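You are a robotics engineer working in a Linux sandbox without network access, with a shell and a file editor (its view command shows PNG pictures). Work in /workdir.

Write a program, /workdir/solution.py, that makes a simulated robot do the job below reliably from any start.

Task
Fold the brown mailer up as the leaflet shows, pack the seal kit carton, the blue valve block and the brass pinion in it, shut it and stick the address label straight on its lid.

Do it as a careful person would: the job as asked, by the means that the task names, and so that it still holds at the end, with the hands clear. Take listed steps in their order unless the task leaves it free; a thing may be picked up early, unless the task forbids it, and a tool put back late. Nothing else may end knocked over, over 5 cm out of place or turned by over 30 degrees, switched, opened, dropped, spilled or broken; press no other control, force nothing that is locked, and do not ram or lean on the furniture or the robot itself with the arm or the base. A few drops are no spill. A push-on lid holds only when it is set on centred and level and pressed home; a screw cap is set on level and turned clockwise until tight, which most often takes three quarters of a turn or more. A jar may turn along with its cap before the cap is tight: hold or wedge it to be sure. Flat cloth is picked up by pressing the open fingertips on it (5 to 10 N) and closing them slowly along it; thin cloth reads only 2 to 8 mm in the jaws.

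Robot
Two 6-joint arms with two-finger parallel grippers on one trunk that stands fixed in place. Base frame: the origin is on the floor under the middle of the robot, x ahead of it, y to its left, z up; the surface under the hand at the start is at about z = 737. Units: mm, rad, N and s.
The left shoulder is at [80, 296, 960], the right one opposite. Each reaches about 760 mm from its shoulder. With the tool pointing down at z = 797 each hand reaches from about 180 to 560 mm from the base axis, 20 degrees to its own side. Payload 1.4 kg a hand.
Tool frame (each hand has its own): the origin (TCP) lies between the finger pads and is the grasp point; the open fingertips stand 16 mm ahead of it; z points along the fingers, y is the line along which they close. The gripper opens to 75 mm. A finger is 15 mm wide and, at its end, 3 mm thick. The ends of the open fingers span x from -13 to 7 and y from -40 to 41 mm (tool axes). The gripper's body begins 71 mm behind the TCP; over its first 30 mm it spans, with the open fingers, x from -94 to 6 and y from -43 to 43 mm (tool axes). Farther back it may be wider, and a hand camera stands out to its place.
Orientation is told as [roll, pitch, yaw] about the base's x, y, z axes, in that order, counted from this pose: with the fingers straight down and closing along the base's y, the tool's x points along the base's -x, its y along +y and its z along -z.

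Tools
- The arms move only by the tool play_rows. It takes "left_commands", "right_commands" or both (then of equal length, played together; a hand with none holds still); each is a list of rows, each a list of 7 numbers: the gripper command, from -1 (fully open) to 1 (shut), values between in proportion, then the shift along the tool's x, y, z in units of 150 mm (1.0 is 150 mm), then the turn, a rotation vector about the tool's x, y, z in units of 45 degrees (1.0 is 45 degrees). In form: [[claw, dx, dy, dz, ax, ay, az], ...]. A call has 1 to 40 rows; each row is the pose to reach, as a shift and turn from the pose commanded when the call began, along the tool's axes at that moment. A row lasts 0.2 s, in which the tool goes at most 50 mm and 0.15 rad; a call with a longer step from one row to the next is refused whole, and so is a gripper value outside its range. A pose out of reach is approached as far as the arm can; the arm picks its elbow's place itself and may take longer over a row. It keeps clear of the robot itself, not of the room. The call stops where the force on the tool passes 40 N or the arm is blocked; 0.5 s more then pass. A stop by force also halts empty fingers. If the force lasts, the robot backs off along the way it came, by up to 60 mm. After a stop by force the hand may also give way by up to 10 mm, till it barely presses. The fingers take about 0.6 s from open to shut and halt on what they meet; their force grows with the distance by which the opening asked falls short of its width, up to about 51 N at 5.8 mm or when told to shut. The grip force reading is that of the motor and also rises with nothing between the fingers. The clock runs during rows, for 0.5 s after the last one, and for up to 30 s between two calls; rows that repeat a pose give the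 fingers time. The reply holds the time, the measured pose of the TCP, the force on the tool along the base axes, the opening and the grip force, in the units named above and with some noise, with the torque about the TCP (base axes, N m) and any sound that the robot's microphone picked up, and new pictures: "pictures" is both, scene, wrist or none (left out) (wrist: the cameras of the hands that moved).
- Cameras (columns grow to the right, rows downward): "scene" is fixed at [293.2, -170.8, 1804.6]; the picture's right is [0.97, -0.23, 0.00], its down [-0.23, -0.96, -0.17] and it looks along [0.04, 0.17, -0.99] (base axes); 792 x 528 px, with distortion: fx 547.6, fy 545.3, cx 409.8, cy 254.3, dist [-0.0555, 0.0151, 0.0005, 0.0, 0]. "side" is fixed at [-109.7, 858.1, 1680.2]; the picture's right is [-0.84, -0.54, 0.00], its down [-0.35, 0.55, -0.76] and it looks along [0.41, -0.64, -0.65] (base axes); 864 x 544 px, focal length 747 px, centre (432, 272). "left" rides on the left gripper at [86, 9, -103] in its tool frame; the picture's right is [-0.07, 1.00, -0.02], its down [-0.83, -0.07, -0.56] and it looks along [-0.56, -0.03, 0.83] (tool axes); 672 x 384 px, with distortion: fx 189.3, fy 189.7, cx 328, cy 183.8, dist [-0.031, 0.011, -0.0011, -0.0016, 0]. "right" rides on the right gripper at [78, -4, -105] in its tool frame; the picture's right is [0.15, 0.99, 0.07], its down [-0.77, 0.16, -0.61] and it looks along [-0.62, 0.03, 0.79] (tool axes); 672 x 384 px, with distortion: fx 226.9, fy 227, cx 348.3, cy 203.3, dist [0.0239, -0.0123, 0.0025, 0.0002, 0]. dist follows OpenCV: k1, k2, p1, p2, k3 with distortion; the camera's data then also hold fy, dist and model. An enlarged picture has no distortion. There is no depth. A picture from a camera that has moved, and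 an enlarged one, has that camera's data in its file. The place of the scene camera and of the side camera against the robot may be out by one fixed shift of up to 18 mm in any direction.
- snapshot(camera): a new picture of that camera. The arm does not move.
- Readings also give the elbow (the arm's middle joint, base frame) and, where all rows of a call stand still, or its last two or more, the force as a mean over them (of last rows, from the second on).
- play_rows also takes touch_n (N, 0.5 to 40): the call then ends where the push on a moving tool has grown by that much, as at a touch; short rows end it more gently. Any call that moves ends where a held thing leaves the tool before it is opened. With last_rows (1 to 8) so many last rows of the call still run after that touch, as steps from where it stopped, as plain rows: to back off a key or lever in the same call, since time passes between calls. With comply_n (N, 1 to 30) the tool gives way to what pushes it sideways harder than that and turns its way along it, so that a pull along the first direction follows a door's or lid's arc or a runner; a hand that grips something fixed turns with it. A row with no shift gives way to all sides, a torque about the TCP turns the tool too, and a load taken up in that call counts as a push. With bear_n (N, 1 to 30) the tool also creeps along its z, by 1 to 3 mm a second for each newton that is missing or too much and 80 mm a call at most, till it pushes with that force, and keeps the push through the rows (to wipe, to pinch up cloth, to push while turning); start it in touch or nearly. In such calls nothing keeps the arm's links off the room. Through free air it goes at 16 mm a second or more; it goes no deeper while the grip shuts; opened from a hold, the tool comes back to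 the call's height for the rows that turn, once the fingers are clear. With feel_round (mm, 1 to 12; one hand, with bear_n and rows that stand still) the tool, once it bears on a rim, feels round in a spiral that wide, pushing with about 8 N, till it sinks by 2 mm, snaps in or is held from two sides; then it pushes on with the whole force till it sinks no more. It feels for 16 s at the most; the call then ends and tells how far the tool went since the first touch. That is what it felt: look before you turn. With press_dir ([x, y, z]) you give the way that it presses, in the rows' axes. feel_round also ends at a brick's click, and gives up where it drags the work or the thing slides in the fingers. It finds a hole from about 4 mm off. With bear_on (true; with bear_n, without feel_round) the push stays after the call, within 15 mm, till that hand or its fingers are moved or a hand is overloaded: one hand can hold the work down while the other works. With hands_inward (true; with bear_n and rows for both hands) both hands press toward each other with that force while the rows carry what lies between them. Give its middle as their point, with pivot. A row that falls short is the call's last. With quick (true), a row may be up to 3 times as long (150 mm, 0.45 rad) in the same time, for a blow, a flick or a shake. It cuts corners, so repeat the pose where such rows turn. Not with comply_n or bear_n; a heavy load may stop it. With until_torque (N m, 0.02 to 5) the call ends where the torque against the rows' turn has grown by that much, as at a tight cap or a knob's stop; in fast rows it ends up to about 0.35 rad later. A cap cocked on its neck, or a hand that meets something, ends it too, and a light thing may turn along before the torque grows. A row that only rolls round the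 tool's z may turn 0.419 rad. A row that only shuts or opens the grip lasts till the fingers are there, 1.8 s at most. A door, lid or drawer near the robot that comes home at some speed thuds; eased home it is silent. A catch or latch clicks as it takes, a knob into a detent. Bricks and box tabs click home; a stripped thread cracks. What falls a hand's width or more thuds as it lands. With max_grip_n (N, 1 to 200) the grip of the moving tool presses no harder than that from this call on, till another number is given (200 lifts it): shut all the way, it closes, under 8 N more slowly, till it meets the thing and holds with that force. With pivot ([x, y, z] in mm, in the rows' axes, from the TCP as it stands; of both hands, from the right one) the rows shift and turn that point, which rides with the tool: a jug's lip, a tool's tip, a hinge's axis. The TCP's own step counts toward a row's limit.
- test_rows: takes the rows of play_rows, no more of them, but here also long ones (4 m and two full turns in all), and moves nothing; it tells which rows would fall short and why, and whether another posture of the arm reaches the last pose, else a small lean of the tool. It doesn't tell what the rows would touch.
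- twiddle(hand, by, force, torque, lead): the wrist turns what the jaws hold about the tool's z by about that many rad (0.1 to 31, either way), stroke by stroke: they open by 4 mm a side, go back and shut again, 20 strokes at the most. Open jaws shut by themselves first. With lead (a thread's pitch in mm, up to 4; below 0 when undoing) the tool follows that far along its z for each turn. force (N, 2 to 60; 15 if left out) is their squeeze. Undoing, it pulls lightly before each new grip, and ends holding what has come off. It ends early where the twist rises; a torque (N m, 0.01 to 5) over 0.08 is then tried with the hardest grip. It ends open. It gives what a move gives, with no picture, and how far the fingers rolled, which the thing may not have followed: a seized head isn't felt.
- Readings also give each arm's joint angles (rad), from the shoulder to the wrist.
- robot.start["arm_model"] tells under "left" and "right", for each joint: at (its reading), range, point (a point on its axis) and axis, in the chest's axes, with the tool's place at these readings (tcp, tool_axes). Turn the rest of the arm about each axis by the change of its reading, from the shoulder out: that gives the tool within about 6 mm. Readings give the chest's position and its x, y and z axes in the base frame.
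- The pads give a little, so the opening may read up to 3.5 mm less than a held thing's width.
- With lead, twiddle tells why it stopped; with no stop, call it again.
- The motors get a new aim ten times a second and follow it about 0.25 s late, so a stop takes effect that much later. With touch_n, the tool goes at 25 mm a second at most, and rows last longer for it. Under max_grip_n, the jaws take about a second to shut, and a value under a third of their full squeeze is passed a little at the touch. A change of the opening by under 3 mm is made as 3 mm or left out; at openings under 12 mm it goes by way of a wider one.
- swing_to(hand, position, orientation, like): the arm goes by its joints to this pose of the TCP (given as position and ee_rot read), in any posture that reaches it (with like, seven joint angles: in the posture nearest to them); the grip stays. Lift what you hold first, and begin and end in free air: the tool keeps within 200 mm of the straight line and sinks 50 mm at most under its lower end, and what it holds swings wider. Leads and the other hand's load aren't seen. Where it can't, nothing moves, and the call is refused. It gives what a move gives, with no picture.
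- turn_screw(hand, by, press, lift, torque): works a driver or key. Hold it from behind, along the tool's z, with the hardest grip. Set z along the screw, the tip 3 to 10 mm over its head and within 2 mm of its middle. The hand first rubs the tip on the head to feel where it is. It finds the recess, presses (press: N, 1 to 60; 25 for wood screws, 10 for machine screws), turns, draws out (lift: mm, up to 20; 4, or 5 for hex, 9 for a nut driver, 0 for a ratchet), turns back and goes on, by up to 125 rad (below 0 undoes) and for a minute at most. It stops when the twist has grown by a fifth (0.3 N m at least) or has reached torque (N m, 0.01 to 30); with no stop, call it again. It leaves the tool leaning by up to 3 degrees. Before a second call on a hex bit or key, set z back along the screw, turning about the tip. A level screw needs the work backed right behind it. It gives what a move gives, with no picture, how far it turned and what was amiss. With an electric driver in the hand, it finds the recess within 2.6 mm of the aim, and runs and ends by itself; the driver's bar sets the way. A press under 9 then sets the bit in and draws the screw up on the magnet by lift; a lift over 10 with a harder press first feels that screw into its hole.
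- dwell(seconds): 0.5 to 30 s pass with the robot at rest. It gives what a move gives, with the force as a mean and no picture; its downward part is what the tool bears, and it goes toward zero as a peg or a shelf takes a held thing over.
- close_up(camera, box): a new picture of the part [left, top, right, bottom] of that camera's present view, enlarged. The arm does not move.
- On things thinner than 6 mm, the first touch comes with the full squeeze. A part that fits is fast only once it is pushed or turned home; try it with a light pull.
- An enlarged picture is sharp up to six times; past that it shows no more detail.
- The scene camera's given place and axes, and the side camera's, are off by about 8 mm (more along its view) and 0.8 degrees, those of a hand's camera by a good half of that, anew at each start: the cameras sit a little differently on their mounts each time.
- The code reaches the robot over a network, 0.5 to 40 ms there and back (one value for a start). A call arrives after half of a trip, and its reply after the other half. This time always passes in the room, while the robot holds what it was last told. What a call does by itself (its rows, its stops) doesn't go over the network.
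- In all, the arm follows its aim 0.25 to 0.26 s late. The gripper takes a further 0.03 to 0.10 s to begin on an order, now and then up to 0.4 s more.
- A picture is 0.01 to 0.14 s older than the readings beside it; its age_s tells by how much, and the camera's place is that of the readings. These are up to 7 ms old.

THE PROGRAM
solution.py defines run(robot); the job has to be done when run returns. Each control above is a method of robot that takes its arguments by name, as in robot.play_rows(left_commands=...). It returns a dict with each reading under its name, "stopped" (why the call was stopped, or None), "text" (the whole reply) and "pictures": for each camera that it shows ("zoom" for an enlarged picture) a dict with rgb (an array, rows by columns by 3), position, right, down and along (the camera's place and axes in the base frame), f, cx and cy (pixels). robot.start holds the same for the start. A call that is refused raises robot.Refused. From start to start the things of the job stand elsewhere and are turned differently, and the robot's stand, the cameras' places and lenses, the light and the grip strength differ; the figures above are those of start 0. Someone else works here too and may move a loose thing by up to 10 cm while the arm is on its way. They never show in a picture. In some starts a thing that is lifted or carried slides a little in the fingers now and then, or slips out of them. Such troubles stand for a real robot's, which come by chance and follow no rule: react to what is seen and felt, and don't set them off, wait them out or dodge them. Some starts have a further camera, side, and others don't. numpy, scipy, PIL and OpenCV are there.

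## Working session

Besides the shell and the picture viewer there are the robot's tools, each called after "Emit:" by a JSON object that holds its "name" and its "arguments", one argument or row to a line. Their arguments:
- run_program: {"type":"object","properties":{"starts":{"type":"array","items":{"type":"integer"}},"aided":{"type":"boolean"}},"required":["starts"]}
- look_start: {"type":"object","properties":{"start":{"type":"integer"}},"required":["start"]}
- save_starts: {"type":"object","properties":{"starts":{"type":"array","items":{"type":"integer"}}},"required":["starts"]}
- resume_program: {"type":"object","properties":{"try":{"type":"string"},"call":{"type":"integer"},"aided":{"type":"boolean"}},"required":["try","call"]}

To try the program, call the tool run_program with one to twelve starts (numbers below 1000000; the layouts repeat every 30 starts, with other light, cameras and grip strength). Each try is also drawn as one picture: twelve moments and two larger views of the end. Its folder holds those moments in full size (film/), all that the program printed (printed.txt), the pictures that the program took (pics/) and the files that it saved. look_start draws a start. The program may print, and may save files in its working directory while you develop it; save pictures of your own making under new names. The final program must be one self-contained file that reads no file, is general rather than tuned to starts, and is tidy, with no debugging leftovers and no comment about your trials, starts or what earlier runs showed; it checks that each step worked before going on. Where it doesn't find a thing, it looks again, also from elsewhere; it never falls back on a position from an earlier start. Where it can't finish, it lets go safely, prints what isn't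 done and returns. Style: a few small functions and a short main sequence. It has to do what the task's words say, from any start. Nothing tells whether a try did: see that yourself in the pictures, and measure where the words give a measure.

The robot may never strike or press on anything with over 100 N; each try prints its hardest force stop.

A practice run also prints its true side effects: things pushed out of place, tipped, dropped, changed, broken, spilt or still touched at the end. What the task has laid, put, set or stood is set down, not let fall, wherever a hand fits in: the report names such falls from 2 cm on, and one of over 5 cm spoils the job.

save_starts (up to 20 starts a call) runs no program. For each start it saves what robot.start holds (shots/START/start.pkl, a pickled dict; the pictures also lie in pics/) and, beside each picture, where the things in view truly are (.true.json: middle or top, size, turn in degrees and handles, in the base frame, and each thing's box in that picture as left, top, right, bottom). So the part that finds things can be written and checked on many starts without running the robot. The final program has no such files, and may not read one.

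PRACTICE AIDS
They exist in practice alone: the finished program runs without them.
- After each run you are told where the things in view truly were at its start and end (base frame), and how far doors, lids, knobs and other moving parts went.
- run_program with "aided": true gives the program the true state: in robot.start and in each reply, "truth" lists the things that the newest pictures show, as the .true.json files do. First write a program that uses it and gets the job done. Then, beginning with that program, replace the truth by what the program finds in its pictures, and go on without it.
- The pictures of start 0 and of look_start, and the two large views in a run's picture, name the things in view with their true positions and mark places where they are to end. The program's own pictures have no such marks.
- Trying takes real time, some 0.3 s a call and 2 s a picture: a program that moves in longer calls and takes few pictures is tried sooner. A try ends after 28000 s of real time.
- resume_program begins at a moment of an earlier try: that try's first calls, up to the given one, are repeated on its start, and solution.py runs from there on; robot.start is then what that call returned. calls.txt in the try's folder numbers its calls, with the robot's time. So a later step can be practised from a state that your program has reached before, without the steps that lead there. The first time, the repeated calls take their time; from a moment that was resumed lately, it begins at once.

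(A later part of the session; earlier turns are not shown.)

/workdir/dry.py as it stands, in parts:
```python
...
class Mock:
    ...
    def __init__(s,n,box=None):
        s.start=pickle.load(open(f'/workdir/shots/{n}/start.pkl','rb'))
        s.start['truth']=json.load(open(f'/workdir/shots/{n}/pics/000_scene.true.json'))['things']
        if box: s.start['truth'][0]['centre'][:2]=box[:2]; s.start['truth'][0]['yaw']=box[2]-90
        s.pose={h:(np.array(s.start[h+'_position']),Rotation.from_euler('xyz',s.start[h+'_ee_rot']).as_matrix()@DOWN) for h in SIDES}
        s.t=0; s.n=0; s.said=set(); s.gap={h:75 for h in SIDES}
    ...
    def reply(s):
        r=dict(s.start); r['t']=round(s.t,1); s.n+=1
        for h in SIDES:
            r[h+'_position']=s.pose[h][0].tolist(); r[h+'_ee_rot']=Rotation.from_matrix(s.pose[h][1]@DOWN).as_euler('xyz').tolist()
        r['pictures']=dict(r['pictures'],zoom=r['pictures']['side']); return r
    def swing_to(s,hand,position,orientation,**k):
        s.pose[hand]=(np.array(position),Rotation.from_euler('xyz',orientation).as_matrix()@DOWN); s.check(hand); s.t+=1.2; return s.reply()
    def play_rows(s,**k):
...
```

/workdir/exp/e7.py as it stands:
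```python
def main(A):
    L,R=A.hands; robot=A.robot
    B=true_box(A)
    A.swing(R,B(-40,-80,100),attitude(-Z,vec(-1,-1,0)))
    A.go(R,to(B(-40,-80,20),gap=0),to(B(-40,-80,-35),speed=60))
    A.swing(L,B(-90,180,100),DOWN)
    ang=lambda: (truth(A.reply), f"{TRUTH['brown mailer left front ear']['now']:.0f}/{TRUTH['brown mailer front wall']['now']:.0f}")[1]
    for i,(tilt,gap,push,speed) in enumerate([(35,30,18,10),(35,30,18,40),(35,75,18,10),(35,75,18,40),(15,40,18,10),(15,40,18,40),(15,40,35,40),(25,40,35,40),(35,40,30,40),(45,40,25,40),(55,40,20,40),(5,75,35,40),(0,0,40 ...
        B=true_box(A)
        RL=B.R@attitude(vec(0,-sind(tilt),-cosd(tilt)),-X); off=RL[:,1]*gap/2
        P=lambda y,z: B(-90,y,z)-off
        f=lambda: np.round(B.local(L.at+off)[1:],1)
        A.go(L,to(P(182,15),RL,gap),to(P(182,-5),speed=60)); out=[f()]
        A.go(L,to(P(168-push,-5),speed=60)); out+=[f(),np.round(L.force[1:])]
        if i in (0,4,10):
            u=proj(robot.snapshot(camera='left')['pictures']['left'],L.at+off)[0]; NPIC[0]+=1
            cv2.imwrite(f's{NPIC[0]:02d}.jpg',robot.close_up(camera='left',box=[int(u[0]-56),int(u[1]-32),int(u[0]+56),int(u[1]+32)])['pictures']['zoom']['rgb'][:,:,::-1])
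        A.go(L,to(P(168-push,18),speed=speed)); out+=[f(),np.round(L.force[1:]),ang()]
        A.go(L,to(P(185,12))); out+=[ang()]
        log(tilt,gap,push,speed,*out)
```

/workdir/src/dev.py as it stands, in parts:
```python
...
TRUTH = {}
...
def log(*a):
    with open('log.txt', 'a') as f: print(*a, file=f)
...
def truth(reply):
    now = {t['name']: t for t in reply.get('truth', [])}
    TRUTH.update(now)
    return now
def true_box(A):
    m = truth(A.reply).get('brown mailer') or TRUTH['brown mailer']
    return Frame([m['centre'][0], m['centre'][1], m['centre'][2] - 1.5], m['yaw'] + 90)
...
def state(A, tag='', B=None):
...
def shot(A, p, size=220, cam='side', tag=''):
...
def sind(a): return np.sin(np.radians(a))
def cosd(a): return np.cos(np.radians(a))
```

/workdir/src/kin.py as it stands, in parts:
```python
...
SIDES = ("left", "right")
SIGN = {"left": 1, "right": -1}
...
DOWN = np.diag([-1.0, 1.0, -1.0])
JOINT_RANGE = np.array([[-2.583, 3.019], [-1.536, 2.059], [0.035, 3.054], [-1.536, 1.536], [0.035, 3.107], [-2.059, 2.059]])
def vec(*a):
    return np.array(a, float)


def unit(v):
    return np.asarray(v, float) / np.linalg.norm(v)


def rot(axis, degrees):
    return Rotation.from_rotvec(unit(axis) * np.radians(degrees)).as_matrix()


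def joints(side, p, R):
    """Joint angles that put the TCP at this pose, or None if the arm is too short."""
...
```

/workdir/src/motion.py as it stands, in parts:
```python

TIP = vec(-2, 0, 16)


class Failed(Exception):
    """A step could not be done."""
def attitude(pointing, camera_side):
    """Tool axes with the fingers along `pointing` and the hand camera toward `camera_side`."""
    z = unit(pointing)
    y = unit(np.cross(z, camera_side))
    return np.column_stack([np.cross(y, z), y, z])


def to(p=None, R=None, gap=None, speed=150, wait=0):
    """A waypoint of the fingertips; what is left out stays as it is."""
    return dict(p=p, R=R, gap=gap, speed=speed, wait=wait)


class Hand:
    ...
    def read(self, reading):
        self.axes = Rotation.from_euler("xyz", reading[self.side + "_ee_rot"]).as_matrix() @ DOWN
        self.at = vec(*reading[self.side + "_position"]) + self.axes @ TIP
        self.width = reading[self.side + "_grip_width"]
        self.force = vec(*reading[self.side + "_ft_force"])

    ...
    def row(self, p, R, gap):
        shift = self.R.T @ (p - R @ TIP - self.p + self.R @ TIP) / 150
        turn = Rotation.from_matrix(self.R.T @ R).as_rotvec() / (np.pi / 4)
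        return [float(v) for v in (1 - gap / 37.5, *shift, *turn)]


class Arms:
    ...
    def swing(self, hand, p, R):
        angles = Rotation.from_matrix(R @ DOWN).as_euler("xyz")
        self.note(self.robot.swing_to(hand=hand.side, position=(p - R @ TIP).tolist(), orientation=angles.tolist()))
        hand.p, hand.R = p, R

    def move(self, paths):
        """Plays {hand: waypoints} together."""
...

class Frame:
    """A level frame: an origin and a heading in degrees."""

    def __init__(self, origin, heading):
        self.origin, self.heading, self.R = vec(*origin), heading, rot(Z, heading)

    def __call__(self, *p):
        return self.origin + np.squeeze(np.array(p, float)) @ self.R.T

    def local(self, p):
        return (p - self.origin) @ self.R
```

View /workdir/pics/m.png

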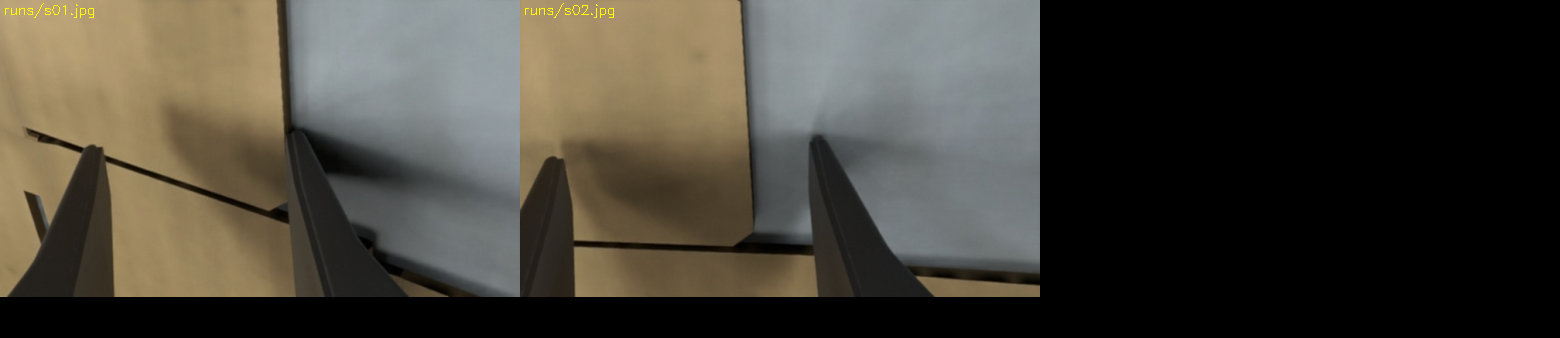

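```bash
cd /workdir; cat >> src/kin.py <<'E'


def chain(side, q):
    """A point on each joint's axis, and the axes."""
    s = SIGN[side]
    base, pan = vec(60, 300 * s, 960), rot(Z, -s * np.degrees(q[0]))
    upper, fore, wrist = (pan @ rot(Y, a) for a in np.degrees(np.cumsum(q[1:4])) - vec(0, 90, 90))
    points = np.cumsum([base, pan @ vec(20, 0, 0), upper @ vec(0, 0, 264), fore @ vec(245, 0, 60), wrist @ vec(74, 0, 0), 0 * X], axis=0)
    return points, np.array([Z, pan @ Y, pan @ Y, pan @ Y, wrist @ Z, wrist @ rot(Z, s * (np.degrees(q[4]) - 90)) @ X])
E
cat > exp/e8.py <<'E'

def main(A):
    import pickle
    L,R=A.hands; robot=A.robot
    B=true_box(A); data=[]
    def rec(h): data.append((h.side,h.p,h.R,h.at,h.axes,vec(*A.reply[h.side+'_mean force']),vec(*A.reply[h.side+'_torque'])))
    for tilt in (0,35):
        att={h:attitude(vec(0,-h.sign*sind(tilt),-cosd(tilt)),-X) for h in A.hands}
        P={L:vec(480,230,737),R:vec(270,-220,737)}
        for h in A.hands: A.swing(h,P[h]+100*Z,att[h])
        A.move({h:[to(P[h]+10*Z,gap=0),to(P[h]-25*Z,speed=60,wait=2)] for h in A.hands}); rec(L);rec(R)
        for d in ([15,0,-25],[-15,0,-25],[0,15,-25],[0,-15,-25],[0,0,-10],[0,0,10],[20,0,10],[0,0,10],[0,20,10],[0,0,10],[0,0,40]):
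            A.move({h:[to(P[h]+d,wait=2)] for h in A.hands}); rec(L);rec(R)
    pickle.dump(data,open('data.pkl','wb'))
E
./mk exp/e8.py
```

```text
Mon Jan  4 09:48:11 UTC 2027
```

Emit:
{"name": "run_program", "arguments": {
  "starts": [0],
  "aided": true
}}

```text
start 0: the program ran to its end; ended at 6 s after 5 calls; force stops 0; side effects: none; picture: runs/012_start0/film.png
truly, at the start (base frame, mm): brown mailer middle [382.0, 15.0, 739.0], turned -96.0 degrees; seal kit carton middle [328.0, 345.0, 746.0], turned 45.0 degrees; brown mailer inside top [386.0, 15.0, 740.0], turned -96.0 degrees; blue valve block middle [481.0, 296.0, 745.0], turned -13.0 degrees; brass pinion middle [250.0, 260.0, 745.0], turned 61.0 degrees; address label middle [371.0, -345.0, 812.0], turned -84.0 degrees; label feeder middle [406.0, -342.0, 775.0], turned -84.0 degrees; brown mailer left front ear middle [297.0, 161.0, 739.0], turned to -0.0 degrees (shut 90.0, open 0.0); brown mailer left inner wall middle [408.0, 238.0, 739.0], turned to 0.0 degrees (shut 90.0, open 0.0); brown mailer left wall top middle [403.0, 199.0, 739.0], turned to 0.0 degrees (shut 90.0, open 0.0); brown mailer left outer wall middle [399.0, 160.0, 739.0], turned to 0.0 degrees (shut 90.0, open 0.0); brown mailer right inner wall middle [357.0, -207.0, 739.0], turned to 0.0 degrees (shut 90.0, open 0.0); brown mailer right wall top middle [362.0, -168.0, 739.0], turned to 0.0 degrees (shut 90.0, open 0.0); brown mailer front wall middle [280.0, 27.0, 739.0], turned to 0.0 degrees (shut 90.0, open 0.0); brown mailer left back ear middle [499.0, 138.0, 739.0], turned to 0.0 degrees (shut 90.0, open 0.0); brown mailer right outer wall middle [366.0, -129.0, 739.0], turned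 to -0.0 degrees (shut 90.0, open 0.0)
truly, at the end (base frame, mm): brown mailer middle [382.0, 15.0, 739.0], turned -96.0 degrees; seal kit carton middle [328.0, 345.0, 746.0], turned 45.0 degrees; brown mailer inside top [386.0, 15.0, 740.0], turned -96.0 degrees; blue valve block middle [481.0, 296.0, 745.0], turned -13.0 degrees; brass pinion middle [250.0, 260.0, 745.0], turned 61.0 degrees; address label middle [371.0, -345.0, 812.0], turned -84.0 degrees; brown mailer left inner wall middle [408.0, 238.0, 739.0], turned to 0.0 degrees (shut 90.0, open 0.0); brown mailer left wall top middle [403.0, 199.0, 739.0], turned to 0.0 degrees (shut 90.0, open 0.0); brown mailer right inner wall middle [357.0, -207.0, 739.0], turned to 0.0 degrees (shut 90.0, open 0.0); brown mailer left back ear middle [499.0, 138.0, 739.0], turned to 0.0 degrees (shut 90.0, open 0.0); brown mailer left outer wall middle [399.0, 160.0, 739.0], turned to 0.0 degrees (shut 90.0, open 0.0); brown mailer right wall top middle [362.0, -168.0, 739.0], turned to 0.0 degrees (shut 90.0, open 0.0); brown mailer right front ear middle [266.0, -107.0, 739.0], turned to -0.0 degrees (shut 90.0, open 0.0); brown mailer right outer wall middle [366.0, -129.0, 739.0], turned to -0.0 degrees (shut 90.0, open 0.0); brown mailer left lid wing middle [600.0, 116.0, 739.0], turned to 0.0 degrees (shut 90.0, open 0.0); label feeder middle [406.0, -342.0, 775.0], turned -84.0 degrees
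truly, parts that move: brown mailer left front ear turns from 90 (shut) to 0 (open) degrees: -0 at the start, -0 to -0 on the way, -0 at the end; brown mailer left inner wall turns from 90 (shut) to 0 (open) degrees: 0 at the start, 0 to 0 on the way, 0 at the end; brown mailer left wall top turns from 90 (shut) to 0 (open) degrees: 0 at the start, 0 to 0 on the way, 0 at the end; brown mailer left outer wall turns from 90 (shut) to 0 (open) degrees: 0 at the start, 0 to 0 on the way, 0 at the end; brown mailer right inner wall turns from 90 (shut) to 0 (open) degrees: 0 at the start, 0 to 0 on the way, 0 at the end; brown mailer right wall top turns from 90 (shut) to 0 (open) degrees: 0 at the start, 0 to 0 on the way, 0 at the end; brown mailer front wall turns from 90 (shut) to 0 (open) degrees: 0 at the start, 0 to 0 on the way, 0 at the end; brown mailer left back ear turns from 90 (shut) to 0 (open) degrees: 0 at the start, 0 to 0 on the way, 0 at the end
```

```bash
cd /workdir; cat runs/012*/log.txt; cat > t.py <<'E'
exec(open('src/kin.py').read()); TIP=vec(-2,0,16)
import pickle,glob
np.set_printoptions(precision=2,suppress=True,linewidth=170)
D=pickle.load(open(glob.glob('runs/012*/data.pkl')[0],'rb'))
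E=[];T=[]
for side,p,R,at,ax,F,M in D:
    q0=joints(side,p-R@TIP,R); q=joints(side,at-ax@TIP,ax); P,Ax=chain(side,q); tcp=at-ax@TIP
    s=SIGN[side]; dq=(q0-q)*[-s,1,1,1,s,-s]
    tau=-(np.cross(Ax,tcp-P)@F/1000+Ax@M); E.append(dq);T.append(tau)
    if side=='left': print(at,np.degrees(dq),tau,F)
E=np.array(E);T=np.array(T)
print([ (E[:,i]@T[:,i]/(E[:,i]@E[:,i])).round(1) for i in range(6)])
E
python3 t.py
```

```text
EXC right hand out of reach, approached as far as the arm can: row 1 (row 1: the arm would meet the robot's body; short by 15.0 mm and 0.0 rad) ['run:195', 'main:212', 'move:130']
[exc] 6.4 l=(480,228,737 e -15,2,-25)F6,-1,10 r=(271,-220,735 e -16,-0,-23)F2,-1,27 box=382,15,739,-6,0 ["right hand out of reach, approached as far as the arm can: row 1 (row 1: the arm would meet the robot's body; short by 15.0 mm and 0.0 rad)"]Traceback (most recent call last):
  File "/workdir/t.py", line 4, in <module>
    D=pickle.load(open(glob.glob('runs/012*/data.pkl')[0],'rb'))
                       ~~~~~~~~~~~~~~~~~~~~~~~~~~~~~~~^^^
IndexError: list index out of range
```

```bash
cd /workdir; python3 - <<'E'
s=open('exp/e8.py').read()
s=s.replace("R:vec(270,-220,737)","R:vec(460,-210,737)")
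s+='''
    rng=np.random.default_rng(0); out=[]
    def rand(h,c,spread):
        while True:
            t=rng.uniform(0,45); a=rng.uniform(0,360); b=rng.uniform(0,360)
            R_=attitude(vec(sind(t)*cosd(a),sind(t)*sind(a),-cosd(t)),vec(cosd(b),sind(b),0)); p=c+rng.uniform(-1,1,3)*spread
            q=joints(h.side,p-R_@TIP,R_)
            if q is not None and np.minimum(q-JOINT_RANGE[:,0],JOINT_RANGE[:,1]-q).min()>0.35: return p,R_
    for h in A.hands: A.swing(h,vec(400,h.sign*330,900),DOWN)
    for i in range(150):
        p,R_=rand(L,vec(400,150,800),vec(0,200,70)); p1=p-330*X
        out.append(('body',p,R_,p1,robot.test_rows(left_commands=[L.row(p,R_,0),L.row(p1,R_,0)])['text']))
    for i in range(300):
        p,R_=rand(L,vec(390,250,800),vec(80,0,60)); p1=p-330*Y; pr,Rr=rand(R,vec(390,-60,760),vec(30,0,20))
        out.append(('arm',p,R_,p1,pr,Rr,robot.test_rows(left_commands=[L.row(p,R_,0),L.row(p1,R_,0)],right_commands=[R.row(pr,Rr,0)]*2)['text']))
    pickle.dump(out,open('coll.pkl','wb'))
'''
open('exp/e8.py','w').write(s)
exec(open('src/kin.py').read())
import pickle
C=[]
for n in range(40):
  d=pickle.load(open(f'shots/{n}/start.pkl','rb'))
  for side in SIDES:
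    R=Rotation.from_euler('xyz',d[side+'_ee_rot']).as_matrix()@DOWN; c=d['pictures'][side]
    C.append(np.r_[R.T@(c['position']-d[side+'_position']),R.T@c['along'],c['f']])
print(np.round([np.min(C,0),np.mean(C,0),np.max(C,0)],2))
E
./mk exp/e8.py
```

```text
[[ 7.5460e+01 -1.3930e+01 -1.0646e+02 -6.8000e-01 -1.3000e-01  7.3000e-01
   1.7300e+02]
 [ 8.1630e+01 -2.4000e-01 -1.0308e+02 -6.1000e-01 -0.0000e+00  7.9000e-01
   2.1120e+02]
 [ 8.8970e+01  1.3410e+01 -9.9700e+01 -5.4000e-01  1.2000e-01  8.4000e-01
   2.7740e+02]]
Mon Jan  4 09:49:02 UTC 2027
```

Emit:
{"name": "run_program", "arguments": {
  "starts": [0],
  "aided": true
}}

```text
start 0: the program ran to its end; ended at 43 s after 480 calls; force stops 0; side effects: none; picture: runs/013_start0/film.png
truly, at the start (base frame, mm): brown mailer middle [382.0, 15.0, 739.0], turned -96.0 degrees; seal kit carton middle [328.0, 345.0, 746.0], turned 45.0 degrees; brown mailer inside top [386.0, 15.0, 740.0], turned -96.0 degrees; blue valve block middle [481.0, 296.0, 745.0], turned -13.0 degrees; brass pinion middle [250.0, 260.0, 745.0], turned 61.0 degrees; address label middle [371.0, -345.0, 812.0], turned -84.0 degrees; label feeder middle [406.0, -342.0, 775.0], turned -84.0 degrees; brown mailer left front ear middle [297.0, 161.0, 739.0], turned to -0.0 degrees (shut 90.0, open 0.0); brown mailer left inner wall middle [408.0, 238.0, 739.0], turned to 0.0 degrees (shut 90.0, open 0.0); brown mailer left wall top middle [403.0, 199.0, 739.0], turned to 0.0 degrees (shut 90.0, open 0.0); brown mailer left outer wall middle [399.0, 160.0, 739.0], turned to 0.0 degrees (shut 90.0, open 0.0); brown mailer right inner wall middle [357.0, -207.0, 739.0], turned to 0.0 degrees (shut 90.0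, open 0.0); brown mailer right wall top middle [362.0, -168.0, 739.0], turned to 0.0 degrees (shut 90.0, open 0.0); brown mailer front wall middle [280.0, 27.0, 739.0], turned to 0.0 degrees (shut 90.0, open 0.0); brown mailer left back ear middle [499.0, 138.0, 739.0], turned to 0.0 degrees (shut 90.0, open 0.0); brown mailer right outer wall middle [366.0, -129.0, 739.0], turned to -0.0 degrees (shut 90.0, open 0.0)
truly, at the end (base frame, mm): brown mailer middle [381.0, 15.0, 739.0], turned -96.0 degrees; seal kit carton middle [328.0, 345.0, 746.0], turned 45.0 degrees; brown mailer inside top [385.0, 14.0, 740.0], turned -96.0 degrees; blue valve block middle [481.0, 296.0, 745.0], turned -13.0 degrees; brass pinion middle [250.0, 260.0, 745.0], turned 61.0 degrees; address label middle [370.0, -346.0, 812.0], turned -83.0 degrees; label feeder middle [405.0, -342.0, 775.0], turned -83.0 degrees; brown mailer left inner wall middle [405.0, 238.0, 739.0], turned to 0.0 degrees (shut 90.0, open 0.0); brown mailer right inner wall middle [358.0, -208.0, 739.0], turned to -0.0 degrees (shut 90.0, open 0.0); brown mailer left wall top middle [401.0, 199.0, 739.0], turned to -0.0 degrees (shut 90.0, open 0.0); brown mailer right wall top middle [362.0, -169.0, 739.0], turned to -0.0 degrees (shut 90.0, open 0.0); brown mailer left outer wall middle [397.0, 159.0, 739.0], turned to 0.0 degrees (shut 90.0, open 0.0); brown mailer left front ear middle [295.0, 160.0, 739.0], turned to 0.0 degrees (shut 90.0, open 0.0); brown mailer right outer wall middle [366.0, -129.0, 739.0], turned to 0.0 degrees (shut 90.0, open 0.0); brown mailer right back ear middle [468.0, -130.0, 739.0], turned to 0.0 degrees (shut 90.0, open 0.0); brown mailer left back ear middle [497.0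, 138.0, 739.0], turned to 0.0 degrees (shut 90.0, open 0.0)
truly, parts that move: brown mailer left front ear turns from 90 (shut) to 0 (open) degrees: -0 at the start, -0 to -0 on the way, 0 at the end; brown mailer left inner wall turns from 90 (shut) to 0 (open) degrees: 0 at the start, 0 to 0 on the way, 0 at the end; brown mailer left wall top turns from 90 (shut) to 0 (open) degrees: 0 at the start, 0 to 0 on the way, -0 at the end; brown mailer left outer wall turns from 90 (shut) to 0 (open) degrees: 0 at the start, 0 to 0 on the way, 0 at the end; brown mailer right inner wall turns from 90 (shut) to 0 (open) degrees: 0 at the start, 0 to 0 on the way, -0 at the end; brown mailer right wall top turns from 90 (shut) to 0 (open) degrees: 0 at the start, 0 to 0 on the way, -0 at the end; brown mailer front wall turns from 90 (shut) to 0 (open) degrees: 0 at the start, 0 to 0 on the way, 0 at the end; brown mailer left back ear turns from 90 (shut) to 0 (open) degrees: 0 at the start, 0 to 0 on the way, 0 at the end
```

```bash
cd /workdir; cat runs/013*/log.txt; sed -i 's/012/013/' t.py; python3 t.py; python3 -c "
import pickle,glob
D=pickle.load(open(glob.glob('runs/013*/coll.pkl')[0],'rb'))
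for d in D[:2]+D[-3:]: print(d[-1])"
```

```text
[481.46 229.41 737.32] [ 0.05  3.26  0.08 -2.77 -0.09  0.39] [ 0.15  3.09 -0.45 -2.13  0.1   0.01] [-7.47  0.77 11.11]
[482.25 229.37 738.02] [ 0.2   2.83  0.25 -5.77  0.19  0.48] [ 0.27  2.31 -1.39 -2.85  0.18  0.01] [-9.84  0.89 10.48]
[480.23 228.11 737.03] [-0.16  2.94  1.22 -1.11  0.22 -0.05] [-0.17  4.59  3.51  1.03 -0.03 -0.01] [ 4.82 -0.34  8.58]
[481.82 230.5  737.25] [ 0.8   3.33 -0.07 -2.14  2.39  0.81] [ 1.46  2.76 -0.36 -1.84  0.65  0.16] [-6.95 -2.44  9.86]
[481.03 226.66 737.91] [-1.09  3.22  0.19 -3.44 -0.92 -0.86] [-0.83  2.6  -0.54 -2.05 -0.28 -0.19] [-6.28  3.18  9.85]
[481.4  229.21 738.  ] [ 0.23  0.84  1.12 -2.02 -0.4   0.12] [0.13 2.21 2.2  0.97 0.03 0.1 ] [ 4.61 -1.21  3.13]
[478.32 229.98 742.89] [ 0.14 -0.42 -0.26  0.36 -0.24  0.02] [0.21 0.28 1.5  1.37 0.07 0.07] [ 5.23 -1.42 -1.97]
[501.39 228.62 749.63] [ 0.19  0.69 -0.6   0.58 -0.16  0.25] [ 0.19 -1.   -2.23 -1.84  0.01  0.01] [-7.41  0.69  1.06]
[478.72 230.15 743.69] [ 0.06 -0.4  -0.1   0.19 -0.13  0.06] [-0.11  0.77  2.17  1.75 -0.07 -0.  ] [ 7.17 -0.84 -1.55]
[478.74 249.19 744.89] [ 0.2  -0.24 -0.1   0.08 -0.26  0.37] [0.11 0.71 1.56 1.15 0.01 0.06] [ 4.77 -0.89 -0.54]
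[476.64 232.06 744.89] [-0.1   0.32 -1.19  0.61 -0.19 -0.22] [-0.31 -0.64 -1.05 -0.71 -0.17 -0.09] [-2.69  1.26 -0.11]
[476.24 231.26 772.39] [ 0.    0.22 -1.58  1.1  -0.19 -0.11] [-0.14 -0.63 -0.26  0.12 -0.12 -0.06] [ 0.16  0.4  -1.67]
[481.64 230.82 740.53] [-0.62  3.37 -0.11 -3.26  1.45 -0.01] [-0.47  3.06  0.24 -1.32  0.63  0.07] [-4.6   1.86  9.77]
[482.11 231.07 741.46] [-0.8   2.94 -0.22 -6.53  1.41  0.14] [-0.6   2.62 -0.63 -2.11  0.52  0.05] [-7.27  2.71 10.27]
[480.57 231.05 740.21] [-0.77  2.88  1.28 -1.51  2.09  0.47] [-1.77  4.21  3.06  0.7   0.27 -0.07] [4.39 3.9  8.06]
[482.83 234.09 740.26] [ 0.14  2.61  0.19 -2.68  3.54  1.51] [ 1.16  2.28 -0.59 -1.75  1.03  0.3 ] [-6.13 -2.03  8.99]
[481.74 230.08 740.46] [-2.7   2.46  1.26 -5.25  1.83 -0.22] [-3.58  4.52  2.35 -0.11 -0.04 -0.19] [ 0.91  8.66 10.33]
[481.93 230.97 740.67] [-0.82  1.03  0.49 -1.74  1.78  0.72] [-0.83  1.44  0.63 -0.18  0.06  0.03] [-0.01  2.01  3.63]
[479.77 227.25 745.51] [ 0.04 -0.46  0.09  0.21  0.8   0.5 ] [-0.77 -0.    1.15  1.09 -0.25 -0.09] [ 4.52  1.12 -2.38]
[500.11 227.49 749.61] [ 0.07  0.66 -0.91  0.73  0.67  0.39] [ 1.03 -0.97 -2.36 -1.86  0.29  0.09] [-8.35 -1.16  1.69]
[477.45 227.69 744.78] [ 0.07 -0.05 -0.82  0.65  0.57  0.19] [-0.92  0.53  1.94  1.53 -0.14 -0.04] [ 6.8   1.04 -2.15]
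[480.21 247.87 749.15] [ 0.16  0.68 -0.84  0.71  0.3   0.31] [ 0.89 -0.45 -1.5  -1.18  0.27  0.09] [-5.19 -1.63  1.49]
[479.88 229.18 746.42] [ 0.05 -0.14  0.05  0.03  0.18 -0.08] [-0.85  0.48  1.33  1.02 -0.21 -0.12] [ 4.36  1.46 -1.12]
[478.92 229.38 773.71] [ 0.03 -0.49 -0.    0.13  0.15 -0.12] [ 0.17 -1.01 -1.04 -0.42 -0.2  -0.06] [-2.5  -0.01 -1.53]
[np.float64(70.8), np.float64(57.6), np.float64(73.4), np.float64(20.3), np.float64(12.0), np.float64(8.9)]
left hand would fall short: row 2 (row 2: the arm would meet the robot's body; short by 187.0 mm and 0.0 rad; no clear posture reaches the last pose from here)
left hand would fall short: row 2 (row 2: the arm would meet the robot's body; short by 150.0 mm and 0.0 rad; no clear posture reaches the last pose from here)
left hand would fall short: row 2 (row 2: the arm would meet the other arm; short by 175.0 mm and 0.0 rad; no clear posture reaches the last pose from here; it does with the tool turned by [-0.349, -0.367, -0.14] rad about the base axes)
left hand would fall short: row 2 (row 2: the arm would meet the other arm; short by 104.0 mm and 0.0 rad; no clear posture reaches the last pose from here; it does with the tool turned by [-0.052, -0.262, 0.0] rad about the base axes)
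left hand would fall short: row 2 (row 2: the arm would meet the other arm; short by 139.0 mm and 0.0 rad; no clear posture reaches the last pose from here; it does with the tool turned by [-0.052, -0.262, -0.035] rad about the base axes)cat: 'runs/013*/log.txt': No such file or directory
```

```bash
cd /workdir; cat > geo.py <<'E'
exec(open('/workdir/src/kin.py').read()); TIP=vec(-2,0,16)
from scipy.spatial import cKDTree
def boxpts(lo,hi,s=6):
    g=[np.linspace(a,b,max(2,int((b-a)/s)+2)) for a,b in zip(lo,hi)]
    P=np.stack(np.meshgrid(*g,indexing='ij'),-1).reshape(-1,3)
    return P[(np.isclose(P,lo)|np.isclose(P,hi)).any(1)]
def cyl(a,b,r,s=8):
    w=unit(b-a); u=unit(np.cross(w,[.3,.5,.8])); v=np.cross(w,u); n=int(2*np.pi*r/s)
    ring=np.array([np.cos(t)*u+np.sin(t)*v for t in np.arange(n)*2*np.pi/n])
    return np.vstack([a+(b-a)*t+r*ring for t in np.linspace(0,1,int(np.linalg.norm(b-a)/s)+2)]+[e+r*k*ring[::2] for e in (a,b) for k in (.3,.65)])
def fingers(gap):
    P=[]
    for d in np.r_[0:30:3,30:83:4]:
        x0=np.interp(d,[0,50,60,68,82],[-7,-54,-70,-96,-96]); t=np.interp(d,[0,28,72,82],[2,7,26,26])
        for x in np.linspace(x0,6,int((6-x0)/5)+2):
            for y in ((0,t/2,t) if x in(x0,6) else (0,t)): P+=[[x,s*(gap/2+y),16-d] for s in(1,-1)]
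    return np.array(P)
BODY=np.vstack([boxpts([-96,-44,-91],[6,44,-66]),boxpts([-96,-16,-112],[-74,16,-90]),cyl(vec(-44,0,-90),vec(-44,0,-196),30),
   cyl(vec(-14,0,-127),vec(80,0,-122),6,6),vec(94,0,-120)+boxpts([-12]*3,[12]*3)@rot(Y,38).T])
_f={}
def hand(p,R,gap):
    g=round(gap)
    if g not in _f: _f[g]=np.vstack([fingers(g),BODY])
    return p+_f[g]@R.T
def arm(side,p,R,gap=0):
    q=joints(side,p,R)
    if q is None: return hand(p,R,gap)
    P,A=chain(side,q); j5=P[4]; j4=P[3]; f=unit(P[3]-P[2]); up=np.cross(f,A[1])
    return np.vstack([hand(p,R,gap),cyl(j5+A[4]*25,j5+A[4]*88,30),cyl(j5+A[4]*58,j4+A[4]*40,26),cyl(j4-A[1]*36,j4+A[1]*36,32),cyl(j4,P[2]+up*55+f*40,33,12),cyl(P[2]-A[1]*48,P[2]+A[1]*48,38,12),cyl(P[1],P[2],36,14)])
def selfhit(pose,gap,h):
    o='left' if h=='right' else 'right'; a=arm(h,*pose[h],gap[h])
    if bodydist(a)<BM: return 'BODY'
    if np.linalg.norm(pose[h][0]-pose[o][0])<380:
        d=cKDTree(a).query(arm(o,*pose[o],gap[o]),distance_upper_bound=60)[0].min()
        if d<AM: return f'ARMS {d:.0f}'
def boxdist(a,lo,hi): return np.linalg.norm(np.maximum(0,np.maximum(np.array(lo)-a,a-np.array(hi))),axis=1).min()
def bodydist(a): return boxdist(a,[-100,-390,800],[110,390,892])
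BM=15;AM=15
E
cat > t.py <<'E'
exec(open('geo.py').read())
import pickle,glob,re
np.set_printoptions(precision=0,suppress=True,linewidth=170)
D=pickle.load(open(glob.glob('runs/013*/coll.pkl')[0],'rb'))
im=np.full((500,400,3),255,np.uint8); ds=[]
for d in D:
    m=re.match(r"left hand would fall short: row 2 \(row 2: the arm would meet (the robot's body|the other arm); short by ([\d.]+) mm",d[-1])
    if not m or 'right hand' in d[-1]: continue
    p=d[3]+unit(d[1]-d[3])*float(m[2]); a=arm('left',p-d[2]@TIP,d[2])
    if d[0]=='body' and 'body' in m[1]:
        for x,y,z in a: cv2.circle(im,(int(x*2-60),int((950-z)*2)),0,(0,0,0),-1)
    if d[0]=='arm' and 'arm' in m[1]:
        b=arm('right',d[4]-d[5]@TIP,d[5]); dd,ii=cKDTree(a).query(b); j=dd.argmin()
        ds.append(np.r_[dd[j],(a[ii[j]]-p)@d[2],(b[j]-d[4])@d[5]])
ds=np.array(ds); ds=ds[ds[:,0].argsort()]; print(len(ds),np.percentile(ds[:,0],[0,5,25,50,75,95,100])); print(ds[-8:])
for z in range(700,950,20): 
    r=im[(950-z-10)*2:(950-z)*2,:,0].min(0); print(z,(np.argmin(r)+60)/2,end='; ')
E
python3 t.py
```

```text
243 [ 0.  1.  1.  3.  7. 16. 20.]
[[  17.  -98.  -68. -212.  -38.   40. -223.]
 [  17. -103.   69. -173.  -22.   22. -174.]
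 [  18. -110.   56. -211.   -5.   18. -261.]
 [  19.  -76.    5. -272. -110.   59. -159.]
 [  19. -103.   70. -179.  -31.   39. -226.]
 [  19.  -95.   75. -169.  -34.   39. -226.]
 [  20. -133.  -10. -197.  -28.   16. -265.]
 [  20. -115.   51. -154.  -11.   43. -255.]]
700 30.0; 720 170.0; 740 168.5; 760 161.0; 780 153.5; 800 151.0; 820 147.5; 840 147.5; 860 69.0; 880 53.5; 900 30.0; 920 30.0; 940 30.0; 
```

```bash
cd /workdir; python3 - <<'E'
s=open('geo.py').read()
s=s.replace("[-100,-390,800],[110,390,892]","[-100,-390,760],[143,390,853]").replace("BM=15;AM=15","BM=10;AM=12").replace("cyl(j5+A[4]*25,j5+A[4]*88,30)","cyl(j5+A[4]*25,j5+A[4]*94,34)")
open('geo.py','w').write(s)
s=open('src/motion.py').read()
a=s.index('def to('); b=s.index('class Frame')
s=s[:a]+'''def to(p=None, R=None, gap=None, force=(0, 0, 0), speed=150, wait=0):
    """A waypoint of the fingertips and the force they press with there; a pose or gap left out stays."""
    return dict(p=p, R=R, gap=gap, force=vec(*force), speed=speed, wait=wait)


class Hand:
    def __init__(self, side, reading):
        self.side, self.sign, self.gap, self.push = side, SIGN[side], 75.0, vec(0, 0, 0)
        self.read(reading)
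        self.p, self.R = self.aim = self.at, self.axes

    def read(self, reading):
        self.axes = Rotation.from_euler("xyz", reading[self.side + "_ee_rot"]).as_matrix() @ DOWN
        self.at = vec(*reading[self.side + "_position"]) + self.axes @ TIP
        self.width = reading[self.side + "_grip_width"]
        self.force = vec(*reading[self.side + "_ft_force"])

    def loaded(self, p, R, force):
        """The pose to aim at, so that the soft joints press with `force` at (p, R)."""
        q = joints(self.side, p - R @ TIP, R)
        if q is None or not force.any():
            return p, R
        for point, axis, stiffness in list(zip(*chain(self.side, q), STIFFNESS))[::-1]:
            turn = Rotation.from_rotvec(axis * (np.cross(axis, p - point) @ force) / stiffness).as_matrix()
            p, R = point + turn @ (p - point), turn @ R
        return p, R

    def steps(self, waypoints):
        """One (place, axes, gap, force) for each row along the waypoints."""
        p, R, gap, force, out = self.p, self.R, self.gap, self.push, []
        for w in waypoints:
            p1, R1 = (p if w["p"] is None else w["p"]), (R if w["R"] is None else w["R"])
            gap = gap if w["gap"] is None else w["gap"]
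            turn = Rotation.from_matrix(R.T @ R1).as_rotvec()
            strain = np.linalg.norm((w["force"] - force) * [1, 1, 0.4])
            count = max((np.linalg.norm(p1 - p) + 3 * strain) / (0.2 * w["speed"]), np.linalg.norm(turn) / 0.13 + strain / 3, 1)
            for k in np.linspace(0, 1, int(np.ceil(count)) + 1)[1:]:
                out.append((p + (p1 - p) * k, R @ Rotation.from_rotvec(turn * k).as_matrix(), gap, force + (w["force"] - force) * k))
            out += out[-1:] * w["wait"]
            p, R, force = p1, R1, w["force"]
        return out

    def row(self, p, R, gap, force):
        (p0, R0), (p, R) = self.aim, self.loaded(p, R, force)
        shift = R0.T @ (p - R @ TIP - p0 + R0 @ TIP) / 150
        turn = Rotation.from_matrix(R0.T @ R).as_rotvec() / (np.pi / 4)
        return [float(v) for v in (1 - gap / 37.5, *shift, *turn)]


class Arms:
    def __init__(self, robot):
        self.robot, self.reply = robot, robot.start
        self.left, self.right = self.hands = [Hand(side, robot.start) for side in SIDES]

    def note(self, reply):
        self.reply = reply
        for hand in self.hands:
            hand.read(reply)

    def swing(self, hand, p, R):
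        angles = Rotation.from_matrix(R @ DOWN).as_euler("xyz")
        self.note(self.robot.swing_to(hand=hand.side, position=(p - R @ TIP).tolist(), orientation=angles.tolist()))
        hand.p, hand.R = hand.aim = p, R

    def move(self, paths):
        """Plays {hand: waypoints} together."""
        steps = {hand: hand.steps(path) for hand, path in paths.items()}
        count = max(map(len, steps.values()))
        steps = {hand: s + s[-1:] * (count - len(s)) for hand, s in steps.items()}
        for first in range(0, count, 40):
            part = {hand: s[first:first + 40] for hand, s in steps.items()}
            self.note(self.robot.play_rows(**{h.side + "_commands": [h.row(*step) for step in s] for h, s in part.items()}))
            for hand, s in part.items():
                hand.p, hand.R, hand.gap, hand.push = s[-1]
                hand.aim = hand.loaded(hand.p, hand.R, hand.push)
            short = [line for line in self.reply["text"].splitlines() if "out of reach" in line]
            if self.reply["stopped"] or short:
                raise Failed(self.reply["stopped"] or short[0])

    def go(self, hand, *waypoints):
        self.move({hand: waypoints})


'''+s[b:]
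s=s.replace("TIP = vec(-2, 0, 16)\n","TIP = vec(-2, 0, 16)\nSTIFFNESS = vec(80, 80, 80, 10, 10, 10) * 1000\n")
s=s.replace('''        for point, axis, stiffness in list(zip(*chain(self.side, q), STIFFNESS))[::-1]:
            turn = Rotation.from_rotvec(axis * (np.cross(axis, p - point) @ force) / stiffness).as_matrix()
''','''        points, axes = chain(self.side, q)
        bends = np.cross(axes, p - points) @ force / STIFFNESS
        for point, bend in zip(points[::-1], (axes * bends[:, None])[::-1]):
            turn = Rotation.from_rotvec(bend).as_matrix()
''')
open('src/motion.py','w').write(s)
E
cat > exp/e7.py <<'E'

def main(A):
    L,R=A.hands; robot=A.robot
    B=true_box(A)
    A.swing(R,B(-50,-80,100),attitude(-Z,vec(-1,-1,0)))
    A.go(R,to(B(-50,-80,20),gap=0),to(B(-50,-80,3),force=-18*Z,speed=60))
    A.swing(L,B(-90,180,100),DOWN)
    ang=lambda: (truth(A.reply), f"{TRUTH['brown mailer left front ear']['now']:.0f}/{TRUTH['brown mailer front wall']['now']:.0f}")[1]
    for i,(tilt,gap,push,speed) in enumerate([(35,30,5,20),(35,30,5,60),(35,75,5,40),(15,40,5,40),(25,40,5,40),(45,40,5,40),(55,40,5,40),(5,75,5,40),(0,0,5,40),(15,0,5,40),(25,40,3.5,40),(25,40,7,40)]):
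        B=true_box(A)
        RL=B.R@attitude(vec(0,-sind(tilt),-cosd(tilt)),-X); off=RL[:,1]*gap/2
        P=lambda y,z: B(-90,y,z)-off
        f=lambda: np.round(B.local(L.at+L.axes[:,1]*L.width/2)[1:],1)
        A.go(L,to(P(180,15),RL,gap),to(P(180,0),force=-4*Z,speed=60)); out=[f()]; z=out[0][1]
        A.go(L,to(P(170,z),force=B.R@vec(0,-push,-1.5),speed=40)); out+=[f()]
        A.go(L,to(P(169,z+14),force=B.R@vec(0,-push,1),speed=speed)); out+=[f(),ang()]
        A.go(L,to(P(185,12))); out+=[ang(),B.local(true_box(A).origin)[:2],true_box(A).heading]
        log(tilt,gap,push,speed,*out)
E
./mk exp/e7.py; python3 dry.py 0; cat /tmp/dry/log.txt | grep EXC
```

```text
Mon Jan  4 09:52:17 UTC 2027
dry ok: t 63 calls 51
```

Emit:
{"name": "run_program", "arguments": {
  "starts": [0],
  "aided": true
}}

```text
start 0: the program ran to its end; ended at 63 s after 51 calls; force stops 0; side effects: sp box is still touched; picture: runs/014_start0/film.png
truly, at the start (base frame, mm): brown mailer middle [382.0, 15.0, 739.0], turned -96.0 degrees; seal kit carton middle [328.0, 345.0, 746.0], turned 45.0 degrees; brown mailer inside top [386.0, 15.0, 740.0], turned -96.0 degrees; blue valve block middle [481.0, 296.0, 745.0], turned -13.0 degrees; brass pinion middle [250.0, 260.0, 745.0], turned 61.0 degrees; address label middle [371.0, -345.0, 812.0], turned -84.0 degrees; label feeder middle [406.0, -342.0, 775.0], turned -84.0 degrees; brown mailer left front ear middle [297.0, 161.0, 739.0], turned to -0.0 degrees (shut 90.0, open 0.0); brown mailer left inner wall middle [408.0, 238.0, 739.0], turned to 0.0 degrees (shut 90.0, open 0.0); brown mailer left wall top middle [403.0, 199.0, 739.0], turned to 0.0 degrees (shut 90.0, open 0.0); brown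 mailer left outer wall middle [399.0, 160.0, 739.0], turned to 0.0 degrees (shut 90.0, open 0.0); brown mailer right inner wall middle [357.0, -207.0, 739.0], turned to 0.0 degrees (shut 90.0, open 0.0); brown mailer right wall top middle [362.0, -168.0, 739.0], turned to 0.0 degrees (shut 90.0, open 0.0); brown mailer front wall middle [280.0, 27.0, 739.0], turned to 0.0 degrees (shut 90.0, open 0.0); brown mailer left back ear middle [499.0, 138.0, 739.0], turned to 0.0 degrees (shut 90.0, open 0.0); brown mailer right outer wall middle [366.0, -129.0, 739.0], turned to -0.0 degrees (shut 90.0, open 0.0)
truly, at the end (base frame, mm): brown mailer middle [381.0, 14.0, 739.0], turned -95.0 degrees; seal kit carton middle [328.0, 345.0, 746.0], turned 45.0 degrees; brown mailer inside top [385.0, 14.0, 740.0], turned -95.0 degrees; blue valve block middle [481.0, 296.0, 745.0], turned -13.0 degrees; brass pinion middle [250.0, 260.0, 745.0], turned 61.0 degrees; address label middle [371.0, -345.0, 812.0], turned -84.0 degrees; brown mailer left front ear middle [292.0, 158.0, 739.0], turned to 0.4 degrees (shut 90.0, open 0.0); brown mailer right front ear middle [267.0, -111.0, 739.0], turned to 0.0 degrees (shut 90.0, open 0.0); brown mailer right outer wall middle [367.0, -130.0, 739.0], turned to 0.0 degrees (shut 90.0, open 0.0); brown mailer left wall top middle [398.0, 198.0, 739.0], turned to 0.0 degrees (shut 90.0, open 0.0); brown mailer left outer wall middle [394.0, 159.0, 739.0], turned to -0.0 degrees (shut 90.0, open 0.0); brown mailer front wall middle [278.0, 24.0, 739.0], turned to 0.0 degrees (shut 90.0, open 0.0); brown mailer left inner wall middle [401.0, 237.0, 739.0], turned to -0.0 degrees (shut 90.0, open 0.0); brown mailer right wall top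 middle [364.0, -170.0, 739.0], turned to -0.0 degrees (shut 90.0, open 0.0); brown mailer right inner wall middle [360.0, -209.0, 739.0], turned to -0.0 degrees (shut 90.0, open 0.0); brown mailer right back ear middle [470.0, -130.0, 739.0], turned to 0.0 degrees (shut 90.0, open 0.0)
truly, parts that move: brown mailer left front ear turns from 90 (shut) to 0 (open) degrees: -0 at the start, -0 to 11.3 on the way, 0.4 at the end; brown mailer left inner wall turns from 90 (shut) to 0 (open) degrees: 0 at the start, 0 to 0 on the way, -0 at the end; brown mailer left wall top turns from 90 (shut) to 0 (open) degrees: 0 at the start, 0 to 0 on the way, 0 at the end; brown mailer left outer wall turns from 90 (shut) to 0 (open) degrees: 0 at the start, 0 to 0 on the way, -0 at the end; brown mailer right inner wall turns from 90 (shut) to 0 (open) degrees: 0 at the start, 0 to 0 on the way, -0 at the end; brown mailer right wall top turns from 90 (shut) to 0 (open) degrees: 0 at the start, 0 to 0 on the way, -0 at the end; brown mailer front wall turns from 90 (shut) to 0 (open) degrees: 0 at the start, 0 to 0 on the way, 0 at the end; brown mailer left back ear turns from 90 (shut) to 0 (open) degrees: 0 at the start, 0 to 0 on the way, 0 at the end
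```

```bash
cd /workdir; ./last
```

```text
runs/014_start0
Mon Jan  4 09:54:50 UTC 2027
35 30 5 20 [182.8   3.6] [158.1   8.8] [152.1  25.3] -0/0 -0/0 [0. 0.] -6.0
35 30 5 60 [184.7   3.3] [167.8   5.3] [154.3  25.4] -0/0 -0/0 [0. 0.] -6.0
35 75 5 40 [184.4   2.6] [166.8   5.4] [151.3  24.1] -0/0 -0/0 [0. 0.] -6.0
15 40 5 40 [183.2   0.9] [171.3   0.9] [170.1  13.6] 11/0 0/0 [0. 0.] -6.0
25 40 5 40 [182.6   1.8] [169.2   4. ] [150.3  21.8] -0/0 -0/0 [0. 0.] -6.0
45 40 5 40 [182.4   5.3] [167.1   6.7] [154.5  27.3] 0/0 0/0 [0. 0.] -6.0
55 40 5 40 [182.4   7.5] [165.4  10.2] [157.8  30.7] -0/0 -0/0 [0. 0.] -6.0
5 75 5 40 [181.7   0.9] [172.7   1.1] [171.8  13.4] 11/0 0/0 [0. 0.] -6.0
0 0 5 40 [179.3   0.2] [173.6   0.8] [158.1  14. ] 0/0 0/0 [-1.  -0.1] -6.0
15 0 5 40 [182.2   0.6] [170.5   1.5] [151.9  20.1] 1/0 1/0 [0. 0.] -6.0
25 40 3.5 40 [182.1   1.6] [168.4   2.3] [157.3  18.1] 1/0 1/0 [0. 0.] -6.0
25 40 7 40 [183.6   1.3] [167.3   2.2] [143.8  21.8] 0/0 0/0 [ 0.1 -1. ] -5.0
```

```bash
cd /workdir
cat > exp/e6.py <<'E'

def lift(A,h,hinge,out,length,cam,tilt=12,gap=60,push=6,upto=45,tag=''):
    R=attitude(-out*sind(tilt)-Z*cosd(tilt),cam); off=R[:,1]*np.sign(R[:,1]@out)*gap/2
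    A.go(h,to(hinge+out*(length+10)+20*Z-off,R,gap),to(hinge+out*(length+10)-off,force=-4*Z,speed=60))
    z=(h.at+off-hinge)[2]
    A.go(h,to(hinge+out*length+z*Z-off,force=-out*push-2.5*Z,speed=40)); r=(h.at+off-hinge)@out; log('  edge at',round(r,1),'z',round(z,1),round((h.at+off-hinge)[2],1))
    A.go(h,*[to(hinge+r*(out*cosd(a)+Z*sind(a))+Z*z-off,force=-push*(out*cosd(a)+Z*sind(a))+1*(Z*cosd(a)-out*sind(a)),speed=40) for a in np.linspace(5,upto,5)]); state(A,tag+' lift')

def main(A):
    L,R=A.hands; robot=A.robot
    B=true_box(A)
    A.swing(R,B(-40,-80,100),attitude(vec(0,.3,-1),vec(-1,-1,0)))
    A.go(R,to(B(-40,-80,20),gap=0),to(B(-40,-80,3),force=-18*Z,speed=60))
    A.swing(L,B(-90,180,100),DOWN)
    lift(A,L,B(-90,105,0),B.R@Y,66,-B.R@X,tag='ear')
    A.go(L,to(B(-90,190,80))); state(A,'rel',B)
    T=lambda t:B.R@attitude(vec(0,-sind(t),-cosd(t)),-X)
    A.go(L,to(B(-90,185,8),T(45),0),to(B(-90,150,8)),to(B(-90,135,30),speed=60)); state(A,'60',B)
    assert TRUTH['brown mailer left front ear']['now']>10
    A.go(L,to(B(-90,180,25))); state(A,'rel',B)
    A.go(L,to(B(-90,180,10)),to(B(-90,140,20)),to(B(-90,105,40),speed=60)); state(A,'90',B)
    A.go(L,to(B(-90,180,35))); state(A,'rel',B)
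    A.note(robot.dwell(seconds=3)); state(A,'3s',B)
    A.go(L,to(B(-90,150,25)),to(B(-90,108,40)),to(B(-90,80,40),speed=60)); state(A,'120',B)
    A.go(L,to(B(-90,112,45)),to(B(-90,170,45))); state(A,'rel',B)
    A.go(L,to(B(-90,108,40)),to(B(-90,80,40),speed=60)); state(A,'120',B)
    A.note(robot.dwell(seconds=3)); state(A,'3s',B)
    A.go(L,to(B(-90,112,45)),to(B(-90,170,45))); state(A,'rel',B)
    A.go(L,to(B(-90,108,40)),to(B(-90,80,40),speed=60),to(B(-90,65,15),speed=60)); state(A,'150',B)
    A.go(L,to(B(-90,85,40)),to(B(-90,112,45)),to(B(-90,170,45))); state(A,'rel',B)
    A.go(L,to(B(-90,180,100)),to(B(0,280,100)))
    B=true_box(A)
    lift(A,L,B(0,108,0),B.R@Y,152,-B.R@X,tag='side',upto=30)
    shot(A,B(0,150,30),200,tag='side')
    A.go(L,to(B(0,280,110))); state(A,'rel',B)
E
./mk exp/e6.py; python3 dry.py 0; cat /tmp/dry/log.txt | grep EXC
```

```text
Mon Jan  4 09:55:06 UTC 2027
dry ok: t 14 calls 8
EXC  ['run:212', 'main:235']
```

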